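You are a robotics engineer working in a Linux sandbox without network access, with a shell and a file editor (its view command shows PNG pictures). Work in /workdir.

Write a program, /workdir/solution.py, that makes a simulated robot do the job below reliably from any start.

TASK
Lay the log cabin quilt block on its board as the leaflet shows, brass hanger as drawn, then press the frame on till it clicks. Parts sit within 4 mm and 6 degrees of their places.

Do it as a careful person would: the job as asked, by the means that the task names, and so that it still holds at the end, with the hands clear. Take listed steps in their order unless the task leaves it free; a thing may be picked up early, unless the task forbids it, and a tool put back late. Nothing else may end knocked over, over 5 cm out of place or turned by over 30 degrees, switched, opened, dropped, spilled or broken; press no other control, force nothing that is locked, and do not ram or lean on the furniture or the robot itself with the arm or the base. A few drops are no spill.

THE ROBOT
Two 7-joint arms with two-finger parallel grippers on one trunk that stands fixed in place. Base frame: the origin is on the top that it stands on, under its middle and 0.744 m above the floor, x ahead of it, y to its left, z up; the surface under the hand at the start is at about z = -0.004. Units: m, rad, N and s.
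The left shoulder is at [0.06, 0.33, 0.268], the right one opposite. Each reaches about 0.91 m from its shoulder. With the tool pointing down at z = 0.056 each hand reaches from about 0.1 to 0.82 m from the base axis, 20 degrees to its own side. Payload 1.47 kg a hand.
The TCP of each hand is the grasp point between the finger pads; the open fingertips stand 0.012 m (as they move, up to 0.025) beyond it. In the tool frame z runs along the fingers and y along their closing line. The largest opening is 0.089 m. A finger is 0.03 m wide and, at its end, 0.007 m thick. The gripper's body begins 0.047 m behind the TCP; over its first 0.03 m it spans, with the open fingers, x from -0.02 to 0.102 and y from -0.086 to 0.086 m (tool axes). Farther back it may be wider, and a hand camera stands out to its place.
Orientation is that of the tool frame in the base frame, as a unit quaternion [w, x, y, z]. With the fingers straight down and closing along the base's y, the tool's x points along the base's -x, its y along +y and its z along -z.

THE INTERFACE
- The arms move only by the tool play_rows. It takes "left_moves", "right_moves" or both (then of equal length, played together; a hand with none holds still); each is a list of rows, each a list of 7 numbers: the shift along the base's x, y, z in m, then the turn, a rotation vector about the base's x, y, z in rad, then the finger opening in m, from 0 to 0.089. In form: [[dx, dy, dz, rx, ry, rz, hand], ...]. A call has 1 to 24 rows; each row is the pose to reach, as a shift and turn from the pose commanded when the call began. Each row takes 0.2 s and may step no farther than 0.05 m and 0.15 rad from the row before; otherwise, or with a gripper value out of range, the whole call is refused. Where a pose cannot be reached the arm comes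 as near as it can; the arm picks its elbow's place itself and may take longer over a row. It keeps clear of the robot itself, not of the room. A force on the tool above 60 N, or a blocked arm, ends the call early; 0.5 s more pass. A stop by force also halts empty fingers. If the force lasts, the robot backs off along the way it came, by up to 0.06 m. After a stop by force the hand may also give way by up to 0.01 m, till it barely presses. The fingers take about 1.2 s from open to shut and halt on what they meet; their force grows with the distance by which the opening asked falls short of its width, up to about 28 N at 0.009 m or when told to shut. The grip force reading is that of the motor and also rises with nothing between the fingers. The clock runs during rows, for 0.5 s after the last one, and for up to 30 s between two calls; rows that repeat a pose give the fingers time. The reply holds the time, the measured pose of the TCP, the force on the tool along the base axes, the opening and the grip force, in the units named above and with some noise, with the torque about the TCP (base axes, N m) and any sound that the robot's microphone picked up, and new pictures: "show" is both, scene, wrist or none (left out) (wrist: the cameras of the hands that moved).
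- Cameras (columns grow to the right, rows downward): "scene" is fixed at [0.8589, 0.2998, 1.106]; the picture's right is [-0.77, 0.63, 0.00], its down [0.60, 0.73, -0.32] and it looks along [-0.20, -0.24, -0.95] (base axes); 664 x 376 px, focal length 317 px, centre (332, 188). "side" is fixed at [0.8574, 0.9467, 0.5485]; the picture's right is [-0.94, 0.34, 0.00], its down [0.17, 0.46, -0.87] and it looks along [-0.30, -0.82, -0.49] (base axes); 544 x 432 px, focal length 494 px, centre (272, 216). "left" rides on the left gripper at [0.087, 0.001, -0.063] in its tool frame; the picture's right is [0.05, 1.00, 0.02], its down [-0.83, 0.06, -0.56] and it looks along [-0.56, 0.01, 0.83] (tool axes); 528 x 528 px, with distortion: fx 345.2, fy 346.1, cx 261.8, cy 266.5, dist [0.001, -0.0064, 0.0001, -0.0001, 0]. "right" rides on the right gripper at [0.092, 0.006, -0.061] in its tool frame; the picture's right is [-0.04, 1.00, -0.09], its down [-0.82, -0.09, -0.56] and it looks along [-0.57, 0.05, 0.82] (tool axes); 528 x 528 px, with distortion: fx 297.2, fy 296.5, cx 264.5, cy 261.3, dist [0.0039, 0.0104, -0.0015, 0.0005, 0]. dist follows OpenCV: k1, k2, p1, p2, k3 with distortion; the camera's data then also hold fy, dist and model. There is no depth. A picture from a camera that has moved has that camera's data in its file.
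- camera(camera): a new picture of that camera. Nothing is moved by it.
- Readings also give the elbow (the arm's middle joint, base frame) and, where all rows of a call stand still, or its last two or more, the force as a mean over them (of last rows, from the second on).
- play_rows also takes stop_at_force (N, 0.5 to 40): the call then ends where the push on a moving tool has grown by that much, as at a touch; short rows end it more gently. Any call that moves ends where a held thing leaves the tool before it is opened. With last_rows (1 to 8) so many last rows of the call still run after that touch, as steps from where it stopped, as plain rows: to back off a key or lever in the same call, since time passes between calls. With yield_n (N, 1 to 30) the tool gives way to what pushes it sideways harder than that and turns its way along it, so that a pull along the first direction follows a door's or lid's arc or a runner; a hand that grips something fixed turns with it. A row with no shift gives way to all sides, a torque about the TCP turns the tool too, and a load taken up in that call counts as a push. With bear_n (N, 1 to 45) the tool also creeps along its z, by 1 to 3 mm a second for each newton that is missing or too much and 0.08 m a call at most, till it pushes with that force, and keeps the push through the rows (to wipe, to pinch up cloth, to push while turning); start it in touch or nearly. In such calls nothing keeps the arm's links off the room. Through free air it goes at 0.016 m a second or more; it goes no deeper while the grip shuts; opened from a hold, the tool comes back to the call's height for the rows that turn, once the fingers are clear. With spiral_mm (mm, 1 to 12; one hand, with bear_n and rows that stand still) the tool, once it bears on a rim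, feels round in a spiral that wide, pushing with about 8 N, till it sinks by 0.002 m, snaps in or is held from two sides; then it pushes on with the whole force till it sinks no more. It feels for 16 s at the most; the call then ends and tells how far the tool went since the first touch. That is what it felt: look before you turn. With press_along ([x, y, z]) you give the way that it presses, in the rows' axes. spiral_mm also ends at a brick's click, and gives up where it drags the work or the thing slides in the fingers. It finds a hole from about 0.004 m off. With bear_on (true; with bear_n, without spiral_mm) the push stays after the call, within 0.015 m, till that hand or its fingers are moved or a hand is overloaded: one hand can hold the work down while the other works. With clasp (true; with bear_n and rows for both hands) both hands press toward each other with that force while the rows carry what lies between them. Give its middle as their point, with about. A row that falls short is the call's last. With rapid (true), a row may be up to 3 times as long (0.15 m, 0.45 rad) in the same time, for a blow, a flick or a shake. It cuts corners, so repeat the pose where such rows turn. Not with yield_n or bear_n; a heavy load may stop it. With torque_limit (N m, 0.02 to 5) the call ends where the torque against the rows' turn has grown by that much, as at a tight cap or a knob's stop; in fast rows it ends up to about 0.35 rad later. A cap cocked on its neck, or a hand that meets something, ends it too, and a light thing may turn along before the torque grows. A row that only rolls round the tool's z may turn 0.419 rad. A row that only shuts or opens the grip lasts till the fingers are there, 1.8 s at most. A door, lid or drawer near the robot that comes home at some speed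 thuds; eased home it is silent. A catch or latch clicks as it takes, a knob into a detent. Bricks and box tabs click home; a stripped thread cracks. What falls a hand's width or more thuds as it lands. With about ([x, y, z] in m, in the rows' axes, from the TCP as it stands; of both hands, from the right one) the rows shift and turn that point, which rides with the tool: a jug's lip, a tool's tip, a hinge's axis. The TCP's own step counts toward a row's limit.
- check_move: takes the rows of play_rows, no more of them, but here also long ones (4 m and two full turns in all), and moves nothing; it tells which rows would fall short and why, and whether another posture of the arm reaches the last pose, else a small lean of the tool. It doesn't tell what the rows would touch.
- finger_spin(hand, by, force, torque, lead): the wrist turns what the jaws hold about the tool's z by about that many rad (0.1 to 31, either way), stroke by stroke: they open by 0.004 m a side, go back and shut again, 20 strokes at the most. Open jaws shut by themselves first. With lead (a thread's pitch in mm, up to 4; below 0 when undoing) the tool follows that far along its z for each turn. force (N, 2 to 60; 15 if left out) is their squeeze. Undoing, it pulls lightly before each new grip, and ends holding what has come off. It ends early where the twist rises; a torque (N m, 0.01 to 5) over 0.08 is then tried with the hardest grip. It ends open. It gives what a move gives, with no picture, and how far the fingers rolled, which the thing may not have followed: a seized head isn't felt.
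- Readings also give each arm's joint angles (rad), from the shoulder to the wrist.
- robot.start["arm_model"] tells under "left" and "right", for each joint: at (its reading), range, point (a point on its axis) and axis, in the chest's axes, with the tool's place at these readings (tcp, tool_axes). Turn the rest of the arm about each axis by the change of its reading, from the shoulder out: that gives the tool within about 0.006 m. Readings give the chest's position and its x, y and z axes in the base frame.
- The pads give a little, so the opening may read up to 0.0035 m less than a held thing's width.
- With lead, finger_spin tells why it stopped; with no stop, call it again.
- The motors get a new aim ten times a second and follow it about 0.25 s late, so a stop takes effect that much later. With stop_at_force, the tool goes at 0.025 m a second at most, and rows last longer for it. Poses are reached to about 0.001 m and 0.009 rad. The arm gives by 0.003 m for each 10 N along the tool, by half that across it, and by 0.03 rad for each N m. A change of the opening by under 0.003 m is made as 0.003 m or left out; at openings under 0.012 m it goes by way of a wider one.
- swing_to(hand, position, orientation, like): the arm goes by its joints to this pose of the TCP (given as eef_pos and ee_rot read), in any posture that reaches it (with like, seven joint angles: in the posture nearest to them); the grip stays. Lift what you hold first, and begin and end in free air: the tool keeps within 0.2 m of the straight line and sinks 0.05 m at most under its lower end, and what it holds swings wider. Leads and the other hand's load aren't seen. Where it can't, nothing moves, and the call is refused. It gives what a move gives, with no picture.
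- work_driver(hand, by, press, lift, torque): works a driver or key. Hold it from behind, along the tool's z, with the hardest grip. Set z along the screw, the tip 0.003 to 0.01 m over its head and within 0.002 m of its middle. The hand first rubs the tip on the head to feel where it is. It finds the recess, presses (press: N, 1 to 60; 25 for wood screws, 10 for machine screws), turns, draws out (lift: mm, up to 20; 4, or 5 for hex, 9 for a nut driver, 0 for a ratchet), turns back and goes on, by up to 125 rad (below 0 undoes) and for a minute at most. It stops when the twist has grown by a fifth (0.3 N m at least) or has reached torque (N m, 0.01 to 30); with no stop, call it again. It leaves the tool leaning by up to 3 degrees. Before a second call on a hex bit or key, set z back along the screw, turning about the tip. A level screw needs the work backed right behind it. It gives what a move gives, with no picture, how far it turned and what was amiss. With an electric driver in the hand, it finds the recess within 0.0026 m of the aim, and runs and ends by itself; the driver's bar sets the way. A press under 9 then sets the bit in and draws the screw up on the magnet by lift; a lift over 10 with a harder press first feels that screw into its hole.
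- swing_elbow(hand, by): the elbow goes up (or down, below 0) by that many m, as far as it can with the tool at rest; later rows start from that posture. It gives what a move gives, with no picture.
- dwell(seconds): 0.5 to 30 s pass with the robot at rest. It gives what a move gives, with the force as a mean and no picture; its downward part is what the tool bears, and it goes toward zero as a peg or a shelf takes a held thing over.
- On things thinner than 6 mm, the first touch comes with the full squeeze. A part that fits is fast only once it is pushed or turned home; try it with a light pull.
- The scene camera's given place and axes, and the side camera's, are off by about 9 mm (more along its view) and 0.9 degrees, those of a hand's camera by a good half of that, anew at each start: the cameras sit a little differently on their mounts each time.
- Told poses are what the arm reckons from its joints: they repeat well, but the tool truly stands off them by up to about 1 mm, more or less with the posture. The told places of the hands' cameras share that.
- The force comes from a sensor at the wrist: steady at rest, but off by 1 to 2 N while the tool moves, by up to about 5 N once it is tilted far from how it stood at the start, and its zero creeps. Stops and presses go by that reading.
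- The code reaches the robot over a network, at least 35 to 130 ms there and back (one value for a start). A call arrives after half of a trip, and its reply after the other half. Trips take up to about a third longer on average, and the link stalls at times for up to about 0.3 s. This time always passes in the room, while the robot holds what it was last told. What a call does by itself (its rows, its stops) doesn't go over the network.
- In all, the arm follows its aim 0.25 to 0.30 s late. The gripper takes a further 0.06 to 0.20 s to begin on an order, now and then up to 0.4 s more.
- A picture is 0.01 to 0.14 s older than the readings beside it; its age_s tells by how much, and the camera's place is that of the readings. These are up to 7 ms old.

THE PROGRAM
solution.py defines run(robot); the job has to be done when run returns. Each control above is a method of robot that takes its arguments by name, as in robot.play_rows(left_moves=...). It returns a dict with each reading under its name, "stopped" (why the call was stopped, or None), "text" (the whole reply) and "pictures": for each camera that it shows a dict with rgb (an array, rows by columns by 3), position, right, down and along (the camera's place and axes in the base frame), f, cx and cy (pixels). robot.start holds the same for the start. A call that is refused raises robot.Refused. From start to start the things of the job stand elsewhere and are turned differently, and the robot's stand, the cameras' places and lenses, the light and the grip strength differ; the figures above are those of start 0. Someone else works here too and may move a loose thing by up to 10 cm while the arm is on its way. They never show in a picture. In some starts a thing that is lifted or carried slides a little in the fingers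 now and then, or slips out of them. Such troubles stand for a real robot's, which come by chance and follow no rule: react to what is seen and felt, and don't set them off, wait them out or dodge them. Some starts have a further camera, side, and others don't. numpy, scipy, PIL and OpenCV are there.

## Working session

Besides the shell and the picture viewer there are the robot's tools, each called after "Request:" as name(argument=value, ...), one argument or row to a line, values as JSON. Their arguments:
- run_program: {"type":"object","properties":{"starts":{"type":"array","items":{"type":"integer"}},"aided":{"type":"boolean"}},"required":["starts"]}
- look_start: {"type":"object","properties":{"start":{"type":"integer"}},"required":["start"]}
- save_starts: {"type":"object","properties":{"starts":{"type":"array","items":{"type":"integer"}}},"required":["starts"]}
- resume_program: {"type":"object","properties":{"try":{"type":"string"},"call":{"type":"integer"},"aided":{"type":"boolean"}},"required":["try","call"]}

Start 0 reads:
time: 0.0
left_eef_pos: [0.456, 0.0783, 0.2535]
left_ee_rot: [0.0, 0.0, 1.0, 0.0]
left_ft_force: [0.1, -0.2, 0.0]
left_torque: [0.03, 0.02, 0.0]
left_finger_gap: 0.089
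left_finger_force: 0.2
left_joint angles: [0.433, -0.017, 0.134, 1.986, 0.002, 1.173, -2.578]
left_elbow: [0.1, 0.3041, 0.5621]
right_eef_pos: [0.4086, -0.279, 0.3284]
right_ee_rot: [0.0, 0.0, 1.0, 0.001]
right_ft_force: [0.0, -0.1, -0.1]
right_torque: [0.02, 0.0, 0.0]
right_finger_gap: 0.089
right_finger_force: 0.0
right_joint angles: [1.426, -0.822, -0.852, 2.126, -0.583, 1.623, -2.409]
right_elbow: [0.072, -0.5248, 0.4932]
chest position: [0.0, 0.0002, 0.2681]
chest axes: [[1.0, 0.0002, 0.0], [-0.0002, 1.0, 0.0], [0.0, 0.0, 1.0]]
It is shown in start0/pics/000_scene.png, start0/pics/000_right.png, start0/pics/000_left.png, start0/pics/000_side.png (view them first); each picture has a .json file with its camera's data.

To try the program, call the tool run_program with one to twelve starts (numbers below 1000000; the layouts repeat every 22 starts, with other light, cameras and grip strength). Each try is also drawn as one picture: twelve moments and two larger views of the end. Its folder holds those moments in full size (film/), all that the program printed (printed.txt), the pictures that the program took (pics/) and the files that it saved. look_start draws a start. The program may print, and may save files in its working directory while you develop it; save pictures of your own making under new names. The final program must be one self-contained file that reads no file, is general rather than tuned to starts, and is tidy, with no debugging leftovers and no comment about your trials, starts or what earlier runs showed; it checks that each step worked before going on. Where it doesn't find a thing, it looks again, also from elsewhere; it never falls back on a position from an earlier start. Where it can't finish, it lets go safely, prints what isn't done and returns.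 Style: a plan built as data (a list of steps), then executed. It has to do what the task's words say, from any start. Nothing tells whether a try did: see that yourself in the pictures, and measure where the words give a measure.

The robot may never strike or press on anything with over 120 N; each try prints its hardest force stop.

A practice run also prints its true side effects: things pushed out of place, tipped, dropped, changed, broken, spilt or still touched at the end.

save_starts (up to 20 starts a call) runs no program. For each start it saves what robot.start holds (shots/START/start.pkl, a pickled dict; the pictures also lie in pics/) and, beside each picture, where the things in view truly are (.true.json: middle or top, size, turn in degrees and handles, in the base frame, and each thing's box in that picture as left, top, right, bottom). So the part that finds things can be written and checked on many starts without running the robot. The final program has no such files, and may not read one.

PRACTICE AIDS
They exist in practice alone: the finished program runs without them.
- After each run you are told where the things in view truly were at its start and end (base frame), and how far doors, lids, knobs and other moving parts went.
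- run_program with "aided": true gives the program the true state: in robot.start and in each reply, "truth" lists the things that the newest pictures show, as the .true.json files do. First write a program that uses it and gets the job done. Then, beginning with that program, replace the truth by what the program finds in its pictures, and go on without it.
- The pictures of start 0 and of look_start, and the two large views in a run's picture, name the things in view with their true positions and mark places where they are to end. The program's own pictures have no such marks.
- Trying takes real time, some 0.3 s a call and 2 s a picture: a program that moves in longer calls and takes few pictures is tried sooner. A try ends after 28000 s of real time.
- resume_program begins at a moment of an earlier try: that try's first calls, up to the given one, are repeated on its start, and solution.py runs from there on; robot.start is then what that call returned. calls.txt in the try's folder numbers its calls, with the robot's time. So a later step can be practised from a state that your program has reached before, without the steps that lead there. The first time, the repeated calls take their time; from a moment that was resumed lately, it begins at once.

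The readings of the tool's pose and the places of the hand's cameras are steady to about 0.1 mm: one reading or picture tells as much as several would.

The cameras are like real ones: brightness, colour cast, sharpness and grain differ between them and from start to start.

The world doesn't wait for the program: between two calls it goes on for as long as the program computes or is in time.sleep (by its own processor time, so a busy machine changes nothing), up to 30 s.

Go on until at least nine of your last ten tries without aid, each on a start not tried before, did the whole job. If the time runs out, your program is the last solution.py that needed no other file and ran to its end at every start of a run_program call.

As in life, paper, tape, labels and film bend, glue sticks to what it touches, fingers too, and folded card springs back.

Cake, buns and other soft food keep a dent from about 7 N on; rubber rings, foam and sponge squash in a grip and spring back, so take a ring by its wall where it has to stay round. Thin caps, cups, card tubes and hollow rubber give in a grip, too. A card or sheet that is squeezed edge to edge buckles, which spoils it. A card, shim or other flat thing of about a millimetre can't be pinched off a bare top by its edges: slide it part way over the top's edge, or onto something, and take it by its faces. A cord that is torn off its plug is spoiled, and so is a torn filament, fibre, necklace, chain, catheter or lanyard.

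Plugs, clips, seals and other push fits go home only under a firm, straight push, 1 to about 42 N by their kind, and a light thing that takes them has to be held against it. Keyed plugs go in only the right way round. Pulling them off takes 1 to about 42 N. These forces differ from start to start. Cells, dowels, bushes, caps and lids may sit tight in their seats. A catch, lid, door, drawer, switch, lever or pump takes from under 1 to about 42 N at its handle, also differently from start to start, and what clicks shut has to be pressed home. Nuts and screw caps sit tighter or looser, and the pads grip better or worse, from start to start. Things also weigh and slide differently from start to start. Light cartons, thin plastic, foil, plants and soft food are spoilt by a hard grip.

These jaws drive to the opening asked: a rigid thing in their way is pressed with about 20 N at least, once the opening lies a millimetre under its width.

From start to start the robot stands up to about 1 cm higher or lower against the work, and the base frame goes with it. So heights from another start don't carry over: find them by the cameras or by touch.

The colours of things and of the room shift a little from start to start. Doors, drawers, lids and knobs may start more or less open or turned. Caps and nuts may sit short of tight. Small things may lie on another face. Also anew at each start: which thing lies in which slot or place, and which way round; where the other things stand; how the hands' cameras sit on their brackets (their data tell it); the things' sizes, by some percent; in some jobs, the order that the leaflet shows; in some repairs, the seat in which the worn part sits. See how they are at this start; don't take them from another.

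```bash
cd /workdir; ls -laR . | head -50; cat start0/pics/*.json
```

```text
.:
total 16
drwxr-xr-x  4 agent agent 4096 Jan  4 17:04 .
drwxr-xr-x 22 root  root  4096 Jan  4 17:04 ..
drwxr-xr-x  2 agent agent 4096 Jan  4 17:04 pics
drwxr-xr-x  3 agent agent 4096 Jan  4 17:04 start0

./pics:
total 8
drwxr-xr-x 2 agent agent 4096 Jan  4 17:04 .
drwxr-xr-x 4 agent agent 4096 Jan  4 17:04 ..

./start0:
total 12
drwxr-xr-x 3 agent agent 4096 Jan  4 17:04 .
drwxr-xr-x 4 agent agent 4096 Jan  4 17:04 ..
drwxr-xr-x 2 agent agent 4096 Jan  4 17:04 pics

./start0/pics:
total 1664
drwxr-xr-x 2 agent agent   4096 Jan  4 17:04 .
drwxr-xr-x 3 agent agent   4096 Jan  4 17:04 ..
-rw-r--r-- 1 agent agent    276 Jan  1  1970 000_left.json
-rw-r--r-- 1 agent agent 344307 Jan  1  1970 000_left.png
-rw-r--r-- 1 agent agent    275 Jan  1  1970 000_right.json
-rw-r--r-- 1 agent agent 424568 Jan  1  1970 000_right.png
-rw-r--r-- 1 agent agent    197 Jan  1  1970 000_scene.json
-rw-r--r-- 1 agent agent 474085 Jan  1  1970 000_scene.png
-rw-r--r-- 1 agent agent    198 Jan  1  1970 000_side.json
-rw-r--r-- 1 agent agent 426765 Jan  1  1970 000_side.png
{"position": [0.3675, 0.0796, 0.3174], "right": [-0.0516, 0.9984, -0.024], "down": [0.8259, 0.0563, 0.5611], "along": [0.5614, 0.0091, -0.8275], "f": 345.2, "cx": 261.8, "cy": 266.5, "fy": 346.1, "dist": [0.001, -0.0064, 0.0001, -0.0001, 0], "model": "radial", "age_s": 0.036}{"position": [0.3172, -0.2743, 0.3885], "right": [0.042, 0.9949, 0.0914], "down": [0.821, -0.0866, 0.5645], "along": [0.5695, 0.0513, -0.8204], "f": 297.2, "cx": 264.5, "cy": 261.3, "fy": 296.5, "dist": [0.0039, 0.0104, -0.0015, 0.0005, 0], "model": "radial", "age_s": 0.043}{"position": [0.8589, 0.2998, 1.106], "right": [-0.7727, 0.6348, 0.0], "down": [0.6021, 0.7329, -0.3168],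 "along": [-0.2011, -0.2448, -0.9485], "f": 317.1, "cx": 332.0, "cy": 188.0, "age_s": 0.083}{"position": [0.8574, 0.9467, 0.5485], "right": [-0.9396, 0.3423, 0.0], "down": [0.1662, 0.4561, -0.8743], "along": [-0.2993, -0.8215, -0.4854], "f": 494.0, "cx": 272.0, "cy": 216.0, "age_s": 0.093}
```

View /workdir/start0/pics/000_scene.png

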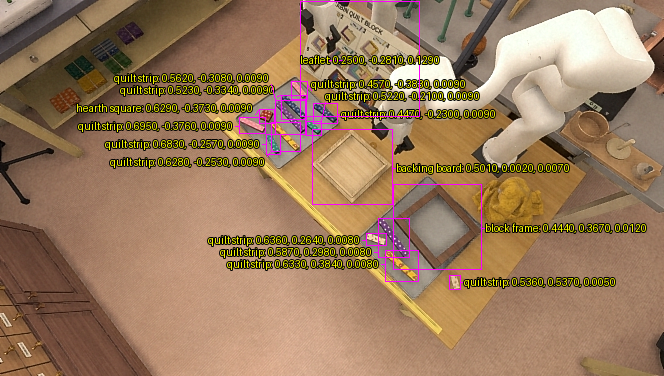

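View /workdir/start0/pics/000_right.png

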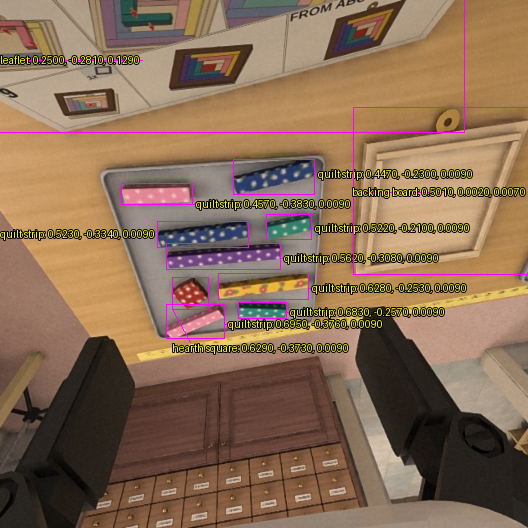

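View /workdir/start0/pics/000_left.png

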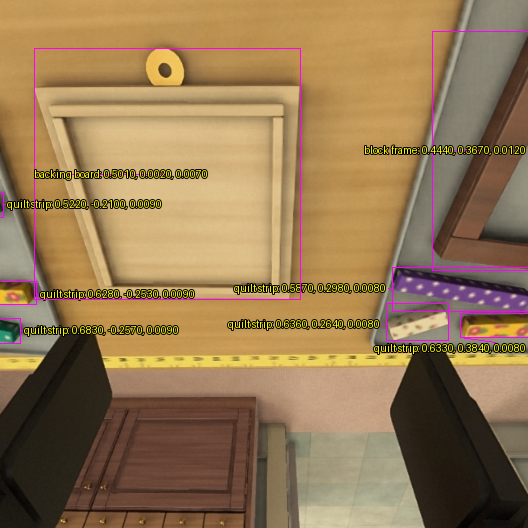

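View /workdir/start0/pics/000_side.png

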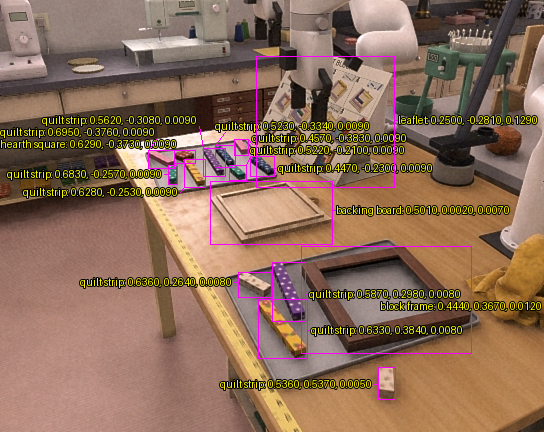

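Request:
save_starts(
  starts=[0,1,2,3,4,5,6,7,8,9,10,11],
)

```text
shots/0: start.pkl, pics/000_scene.true.json, pics/000_right.true.json, pics/000_left.true.json, pics/000_side.true.json
shots/1: start.pkl, pics/000_scene.true.json, pics/000_right.true.json, pics/000_left.true.json, pics/000_side.true.json
shots/2: start.pkl, pics/000_scene.true.json, pics/000_right.true.json, pics/000_left.true.json, pics/000_side.true.json
shots/3: start.pkl, pics/000_scene.true.json, pics/000_right.true.json, pics/000_left.true.json, pics/000_side.true.json
shots/4: start.pkl, pics/000_scene.true.json, pics/000_right.true.json, pics/000_left.true.json, pics/000_side.true.json
shots/5: start.pkl, pics/000_scene.true.json, pics/000_right.true.json, pics/000_left.true.json, pics/000_side.true.json
shots/6: start.pkl, pics/000_scene.true.json, pics/000_right.true.json, pics/000_left.true.json, pics/000_side.true.json
shots/7: start.pkl, pics/000_scene.true.json, pics/000_right.true.json, pics/000_left.true.json, pics/000_side.true.json
shots/8: start.pkl, pics/000_scene.true.json, pics/000_right.true.json, pics/000_left.true.json, pics/000_side.true.json
shots/9: start.pkl, pics/000_scene.true.json, pics/000_right.true.json, pics/000_left.true.json, pics/000_side.true.json
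shots/10: start.pkl, pics/000_scene.true.json, pics/000_right.true.json, pics/000_left.true.json, pics/000_side.true.json
shots/11: start.pkl, pics/000_scene.true.json, pics/000_right.true.json, pics/000_left.true.json, pics/000_side.true.json
```

```bash
cd /workdir; nproc; free -g; python3 -c "import cv2, scipy, numpy, PIL,sys; print(sys.version, cv2.__version__, scipy.__version__, numpy.__version__, PIL.__version__)"; pip list 2>/dev/null
```

```text
2
               total        used        free      shared  buff/cache   available
Mem:               3           0           3           0           0           3
Swap:              0           0           0
3.13.15 (main, Aug  5 2026, 12:25:43) [GCC 15.3.0] 4.12.0 1.16.1 2.3.5 12.3.0
```

Request:
save_starts(
  starts=[12,13,14,15,16,17,18,19,20,21],
)

```text
shots/12: start.pkl, pics/000_scene.true.json, pics/000_right.true.json, pics/000_left.true.json, pics/000_side.true.json
shots/13: start.pkl, pics/000_scene.true.json, pics/000_right.true.json, pics/000_left.true.json, pics/000_side.true.json
shots/14: start.pkl, pics/000_scene.true.json, pics/000_right.true.json, pics/000_left.true.json, pics/000_side.true.json
shots/15: start.pkl, pics/000_scene.true.json, pics/000_right.true.json, pics/000_left.true.json, pics/000_side.true.json
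shots/16: start.pkl, pics/000_scene.true.json, pics/000_right.true.json, pics/000_left.true.json, pics/000_side.true.json
shots/17: start.pkl, pics/000_scene.true.json, pics/000_right.true.json, pics/000_left.true.json, pics/000_side.true.json
shots/18: start.pkl, pics/000_scene.true.json, pics/000_right.true.json, pics/000_left.true.json, pics/000_side.true.json
shots/19: start.pkl, pics/000_scene.true.json, pics/000_right.true.json, pics/000_left.true.json, pics/000_side.true.json
shots/20: start.pkl, pics/000_scene.true.json, pics/000_right.true.json, pics/000_left.true.json, pics/000_side.true.json
shots/21: start.pkl, pics/000_scene.true.json, pics/000_right.true.json, pics/000_left.true.json, pics/000_side.true.json
```

```bash
cd /workdir; ls shots/0 shots/0/pics; cat shots/0/pics/000_scene.true.json; echo; python3 -c "
import pickle
d=pickle.load(open('shots/0/start.pkl','rb'))
for k,v in d.items():
    if k!='pictures': print(k,':',v)
for k,v in d['pictures'].items(): print(k,{a:(b if a!='rgb' else b.shape) for a,b in v.items()})
"
```

```text
shots/0:
pics
start.pkl

shots/0/pics:
000_left.json
000_left.png
000_left.true.json
000_right.json
000_right.png
000_right.true.json
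000_scene.json
000_scene.png
000_scene.true.json
000_side.json
000_side.png
000_side.true.json
{"time_s": 0.0, "things": [{"name": "hearth square", "centre": [0.629, -0.373, 0.009], "size": [0.042, 0.042, 0.017], "yaw": 26.0, "tilt": 0, "foot_top_z": [0.0, 0.017], "box": [259, 109, 274, 123]}, {"name": "quilt strip", "centre": [0.536, 0.537, 0.005], "size": [0.042, 0.021, 0.017], "yaw": -121.0, "tilt": 0, "foot_top_z": [-0.004, 0.013], "box": [449, 275, 460, 289]}, {"name": "quilt strip", "centre": [0.636, 0.264, 0.008], "size": [0.063, 0.021, 0.017], "yaw": 119.0, "tilt": 0, "foot_top_z": [0.0, 0.017], "box": [366, 233, 386, 245]}, {"name": "quilt strip", "centre": [0.522, -0.21, 0.009], "size": [0.063, 0.021, 0.017], "yaw": -82.0, "tilt": 0, "foot_top_z": [0.0, 0.017], "box": [306, 121, 321, 135]}, {"name": "quilt strip", "centre": [0.683, -0.257, 0.009], "size": [0.084, 0.021, 0.017], "yaw": -101.0, "tilt": 0, "foot_top_z": [0.0, 0.017], "box": [266, 134, 280, 154]}, {"name": "quilt strip", "centre": [0.457, -0.383, 0.009], "size": [0.084, 0.021, 0.017], "yaw": 87.0, "tilt": 0, "foot_top_z": [0.0, 0.017], "box": [291, 81, 307, 99]}, {"name": "quilt strip", "centre": [0.695, -0.376, 0.009], "size": [0.105, 0.021, 0.017], "yaw": -68.0, "tilt": 0, "foot_top_z": [0.0, 0.017], "box": [239, 117, 265, 133]}, {"name": "quilt strip", "centre": [0.447, -0.23, 0.009], "size": [0.105, 0.021, 0.017], "yaw": 99.0, "tilt": 0, "foot_top_z": [0.0, 0.017], "box": [313, 103, 337, 123]}, {"name": "quilt strip", "centre": [0.523, -0.334, 0.009], "size": [0.127, 0.021, 0.017], "yaw": -88.0, "tilt": 0, "foot_top_z": [0.0, 0.017], "box": [281, 95, 306, 119]}, {"name": "quilt strip", "centre": [0.633, 0.384, 0.008], "size": [0.127, 0.021, 0.017], "yaw": -83.0, "tilt": 0, "foot_top_z": [0.0, 0.017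], "box": [385, 250, 418, 281]}, {"name": "quilt strip", "centre": [0.628, -0.253, 0.009], "size": [0.148, 0.021, 0.017], "yaw": -88.0, "tilt": 0, "foot_top_z": [0.0, 0.017], "box": [271, 122, 300, 151]}, {"name": "quilt strip", "centre": [0.587, 0.298, 0.008], "size": [0.148, 0.021, 0.017], "yaw": -97.0, "tilt": 0, "foot_top_z": [0.0, 0.017], "box": [378, 218, 409, 257]}, {"name": "quilt strip", "centre": [0.562, -0.308, 0.009], "size": [0.169, 0.021, 0.017], "yaw": -91.0, "tilt": 0, "foot_top_z": [0.0, 0.017], "box": [275, 100, 305, 134]}, {"name": "block frame", "centre": [0.444, 0.367, 0.012], "size": [0.212, 0.212, 0.024], "yaw": -94.0, "tilt": 0, "foot_top_z": [0.0, 0.024], "box": [393, 184, 481, 269]}, {"name": "backing board", "centre": [0.501, 0.002, 0.007], "size": [0.212, 0.237, 0.021], "yaw": 93.0, "tilt": 0, "foot_top_z": [-0.004, 0.017], "box": [312, 129, 392, 204]}, {"name": "leaflet", "centre": [0.25, -0.281, 0.129], "size": [0.42, 0.193, 0.265], "yaw": 99.0, "tilt": 0, "foot_top_z": [-0.004, 0.262], "box": [300, 1, 419, 116]}]}
stopped : None
text : time: 0.0
left_eef_pos: [0.456, 0.0783, 0.2535]
left_ee_rot: [0.0, 0.0, 1.0, 0.0]
left_ft_force: [0.1, -0.2, 0.0]
left_torque: [0.03, 0.02, 0.0]
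left_finger_gap: 0.089
left_finger_force: 0.2
left_joint angles: [0.433, -0.017, 0.134, 1.986, 0.002, 1.173, -2.578]
left_elbow: [0.1, 0.3041, 0.5621]
right_eef_pos: [0.4086, -0.279, 0.3284]
right_ee_rot: [0.0, 0.0, 1.0, 0.001]
right_ft_force: [0.0, -0.1, -0.1]
right_torque: [0.02, 0.0, 0.0]
right_finger_gap: 0.089
right_finger_force: 0.0
right_joint angles: [1.426, -0.822, -0.852, 2.126, -0.583, 1.623, -2.409]
right_elbow: [0.072, -0.5248, 0.4932]
chest position: [0.0, 0.0002, 0.2681]
chest axes: [[1.0, 0.0002, 0.0], [-0.0002, 1.0, 0.0], [0.0, 0.0, 1.0]]
time : 0.0
left_eef_pos : [0.456, 0.0783, 0.2535]
left_ee_rot : [0.0, 0.0, 1.0, 0.0]
left_ft_force : [0.1, -0.2, 0.0]
left_torque : [0.03, 0.02, 0.0]
left_finger_gap : 0.089
left_finger_force : 0.2
left_joint angles : [0.433, -0.017, 0.134, 1.986, 0.002, 1.173, -2.578]
left_elbow : [0.1, 0.3041, 0.5621]
right_eef_pos : [0.4086, -0.279, 0.3284]
right_ee_rot : [0.0, 0.0, 1.0, 0.001]
right_ft_force : [0.0, -0.1, -0.1]
right_torque : [0.02, 0.0, 0.0]
right_finger_gap : 0.089
right_finger_force : 0.0
right_joint angles : [1.426, -0.822, -0.852, 2.126, -0.583, 1.623, -2.409]
right_elbow : [0.072, -0.5248, 0.4932]
chest position : [0.0, 0.0002, 0.2681]
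chest axes : [[1.0, 0.0002, 0.0], [-0.0002, 1.0, 0.0], [0.0, 0.0, 1.0]]
arm_model : {'left': {'at': [0.43197, -0.01693, 0.13369, 1.98636, 0.00192, 1.17251, -2.57733], 'range': [[-3.05433, 3.05433], [-2.02458, 2.05949], [-3.05433, 3.05433], [-0.05236, 3.15905], [-3.05433, 3.05433], [-1.65806, 3.10669], [-3.05433, 3.05433]], 'point': [[0.06, 0.33, 0.0], [0.06, 0.33, 0.0], [0.0555, 0.3321, 0.293], [0.0998, 0.3039, 0.2939], [0.3917, 0.1187, 0.2323], [0.3917, 0.1187, 0.2323], [0.4559, 0.0781, 0.1353]], 'axis': [[0.0, 0.0, -1.0], [0.4187, 0.9081, 0.0], [0.0154, -0.0071, -0.9999], [0.536, 0.8442, 0.0023], [-0.7784, 0.4932, 0.3883], [0.5354, 0.8446, 0.0004], [0.0001, -0.0006, 1.0]], 'slides': [False, False, False, False, False, False, False], 'tcp': [0.4559, 0.0782, -0.0145], 'tool_axes': [[-1.0, 0.0006, 0.0001], [0.0006, 1.0, 0.0006], [-0.0001, 0.0006, -1.0]]}, 'right': {'at': [1.42663, -0.82205, -0.85102, 2.12581, -0.58294, 1.62246, -2.40908], 'range': [[-3.05433, 3.05433], [-2.02458, 2.05949], [-3.05433, 3.05433], [-0.05236, 3.15905], [-3.05433, 3.05433], [-1.65806, 3.10669], [-3.05433, 3.05433]], 'point': [[0.06, -0.33, 0.0], [0.06, -0.33, 0.0], [0.0292, -0.5424, 0.1995], [0.0716, -0.5248, 0.2248], [0.3521, -0.3302, 0.3071], [0.3521, -0.3302, 0.3071], [0.4085, -0.2792, 0.2101]], 'axis': [[0.0, 0.0, 1.0], [-0.9896, 0.1436, 0.0], [-0.1052, -0.725, 0.6807], [-0.5788, 0.6012, 0.5509], [0.7427, 0.6676, 0.0518], [-0.6686, 0.7437, 0.0014], [-0.0008, 0.0011, -1.0]], 'slides': [False, False, False, False, False, False, False], 'tcp': [0.4084, -0.2791, 0.0603], 'tool_axes': [[-1.0, 0.0002, 0.0008], [0.0002, 1.0, 0.0011], [-0.0008, 0.0011, -1.0]]}}
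scene {'position': array([0.8589, 0.2998, 1.106 ]), 'right': array([-0.7727,  0.6348,  0.    ]), 'down': array([ 0.6021,  0.7329, -0.3168]), 'along': array([-0.2011, -0.2448, -0.9485]), 'f': 317.1, 'cx': 332.0, 'cy': 188.0, 'age_s': 0.083, 'rgb': (376, 664, 3)}
right {'position': array([ 0.3172, -0.2743,  0.3885]), 'right': array([0.042 , 0.9949, 0.0914]), 'down': array([ 0.821 , -0.0866,  0.5645]), 'along': array([ 0.5695,  0.0513, -0.8204]), 'f': 297.2, 'cx': 264.5, 'cy': 261.3, 'fy': 296.5, 'dist': array([ 0.0039,  0.0104, -0.0015,  0.0005,  0.    ]), 'model': 'radial', 'age_s': 0.043, 'rgb': (528, 528, 3)}
left {'position': array([0.3675, 0.0796, 0.3174]), 'right': array([-0.0516,  0.9984, -0.024 ]), 'down': array([0.8259, 0.0563, 0.5611]), 'along': array([ 0.5614,  0.0091, -0.8275]), 'f': 345.2, 'cx': 261.8, 'cy': 266.5, 'fy': 346.1, 'dist': array([ 0.001 , -0.0064,  0.0001, -0.0001,  0.    ]), 'model': 'radial', 'age_s': 0.036, 'rgb': (528, 528, 3)}
side {'position': array([0.8574, 0.9467, 0.5485]), 'right': array([-0.9396,  0.3423,  0.    ]), 'down': array([ 0.1662,  0.4561, -0.8743]), 'along': array([-0.2993, -0.8215, -0.4854]), 'f': 494.0, 'cx': 272.0, 'cy': 216.0, 'age_s': 0.093, 'rgb': (432, 544, 3)}
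```

```bash
cd /workdir; mkdir -p v; cat > mont.py <<'E'
import pickle,cv2,numpy as np
for g in range(4):
    ims=[]
    for s in range(g*6,g*6+6):
        if s>21: ims.append(np.zeros((430,760,3),np.uint8)); continue
        d=pickle.load(open(f'shots/{s}/start.pkl','rb'))
        p=d['pictures']['scene']
        print(s,list(d['pictures']),p['rgb'].shape,p['position'],p['f'],d['pictures']['left']['f'],d['pictures']['right']['f'],d['pictures']['left']['rgb'].shape,d['left_eef_pos'],d['right_eef_pos'])
        im=p['rgb'][:,:,::-1].copy()
        sc=min(760/im.shape[1],430/im.shape[0])
        im=cv2.resize(im,None,fx=sc,fy=sc)
        o=np.zeros((430,760,3),np.uint8); o[:im.shape[0],:im.shape[1]]=im
        cv2.putText(o,str(s),(5,25),0,1,(0,255,0),2)
        ims.append(o)
    cv2.imwrite(f'v/scene{g}.png',np.vstack([np.hstack(ims[i:i+2]) for i in (0,2,4)]))
E
python3 mont.py
```

```text
0 ['scene', 'right', 'left', 'side'] (376, 664, 3) [0.8589 0.2998 1.106 ] 317.1 345.2 297.2 (528, 528, 3) [0.456, 0.0783, 0.2535] [0.4086, -0.279, 0.3284]
1 ['scene', 'right', 'left', 'side'] (376, 664, 3) [0.905  0.1736 1.2061] 312.0 332.5 358.6 (528, 528, 3) [0.357, 0.1615, 0.3305] [0.4643, -0.1662, 0.2855]
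2 ['scene', 'right', 'left', 'side'] (376, 664, 3) [ 0.8208 -0.0902  1.1278] 400.2 323.1 338.0 (528, 528, 3) [0.4365, 0.1541, 0.2916] [0.4217, -0.2698, 0.3308]
3 ['scene', 'right', 'left', 'side'] (376, 664, 3) [0.8407 0.1601 1.1771] 437.4 315.2 337.2 (528, 528, 3) [0.4358, 0.1561, 0.2816] [0.3511, -0.1738, 0.333]
4 ['scene', 'right', 'left', 'side'] (376, 664, 3) [ 0.8528 -0.1008  1.1612] 430.3 344.1 340.0 (528, 528, 3) [0.4363, 0.155, 0.2927] [0.3618, -0.1498, 0.3151]
5 ['scene', 'right', 'left', 'side'] (376, 664, 3) [ 1.0614 -0.2513  1.4514] 516.5 337.9 345.6 (528, 528, 3) [0.3686, 0.1314, 0.3321] [0.4127, -0.2807, 0.3322]
6 ['scene', 'right', 'left', 'side'] (376, 664, 3) [0.8769 0.07   1.207 ] 435.8 307.0 325.1 (528, 528, 3) [0.4311, 0.167, 0.2857] [0.3451, -0.1855, 0.3337]
7 ['scene', 'right', 'left', 'side'] (376, 664, 3) [ 0.9296 -0.1644  1.0684] 436.5 305.2 296.1 (528, 528, 3) [0.3892, 0.045, 0.3105] [0.4779, -0.4546, 0.303]
8 ['scene', 'right', 'left', 'side'] (376, 664, 3) [1.0053 0.0972 1.4962] 516.5 315.9 315.7 (528, 528, 3) [0.4479, 0.116, 0.2507] [0.4211, -0.1926, 0.2597]
9 ['scene', 'right', 'left', 'side'] (376, 664, 3) [ 0.9854 -0.0702  1.114 ] 424.2 333.9 309.5 (528, 528, 3) [0.3666, 0.1376, 0.326] [0.3579, -0.1584, 0.3282]
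10 ['scene', 'right', 'left', 'side'] (376, 664, 3) [0.8493 0.1897 1.1396] 378.3 286.6 335.4 (528, 528, 3) [0.3812, 0.0886, 0.3042] [0.3537, -0.1681, 0.3226]
11 ['scene', 'right', 'left', 'side'] (376, 664, 3) [1.0635 0.0682 1.1353] 489.1 310.9 324.2 (528, 528, 3) [0.4503, 0.1071, 0.2434] [0.3849, -0.2563, 0.2869]
12 ['scene', 'right', 'left', 'side'] (376, 664, 3) [0.7767 0.2715 1.1549] 401.3 305.5 362.1 (528, 528, 3) [0.3871, 0.0595, 0.3231] [0.3952, -0.2409, 0.2846]
13 ['scene', 'right', 'left', 'side'] (376, 664, 3) [0.9394 0.1338 1.1536] 398.8 301.8 294.3 (528, 528, 3) [0.4453, 0.1267, 0.2402] [0.3848, -0.2563, 0.2989]
14 ['scene', 'right', 'left', 'side'] (376, 664, 3) [0.5246 0.2317 1.2201] 306.9 312.1 329.9 (528, 528, 3) [0.384, 0.0774, 0.2882] [0.451, -0.2577, 0.3102]
15 ['scene', 'right', 'left', 'side'] (376, 664, 3) [0.7391 0.3955 1.1367] 308.9 278.3 285.6 (528, 528, 3) [0.3797, 0.0953, 0.2892] [0.4279, -0.177, 0.2548]
16 ['scene', 'right', 'left', 'side'] (376, 664, 3) [ 0.8098 -0.0731  1.0957] 320.9 354.8 339.5 (528, 528, 3) [0.3745, 0.2721, 0.2997] [0.3713, -0.1245, 0.3282]
17 ['scene', 'right', 'left', 'side'] (376, 664, 3) [ 0.995  -0.2494  1.4898] 516.5 355.2 296.2 (528, 528, 3) [0.3823, 0.0878, 0.3167] [0.3357, -0.203, 0.3481]
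18 ['scene', 'right', 'left', 'side'] (376, 664, 3) [0.8312 0.1597 1.1562] 516.5 333.2 284.5 (528, 528, 3) [0.4185, 0.3314, 0.3005] [0.4621, -0.0264, 0.2462]
19 ['scene', 'right', 'left', 'side'] (376, 664, 3) [ 0.7795 -0.1305  1.4962] 516.5 291.6 297.5 (528, 528, 3) [0.3883, -0.0505, 0.294] [0.068, -0.7307, 0.3455]
20 ['scene', 'right', 'left', 'side'] (376, 664, 3) [ 0.8592 -0.0171  1.1287] 516.5 336.0 324.0 (528, 528, 3) [0.5145, 0.0927, 0.2625] [0.3934, -0.3371, 0.2925]
21 ['scene', 'right', 'left', 'side'] (376, 664, 3) [0.909  0.2944 1.169 ] 516.5 298.1 297.9 (528, 528, 3) [0.3773, 0.1045, 0.3208] [0.5462, -0.357, 0.2769]
```

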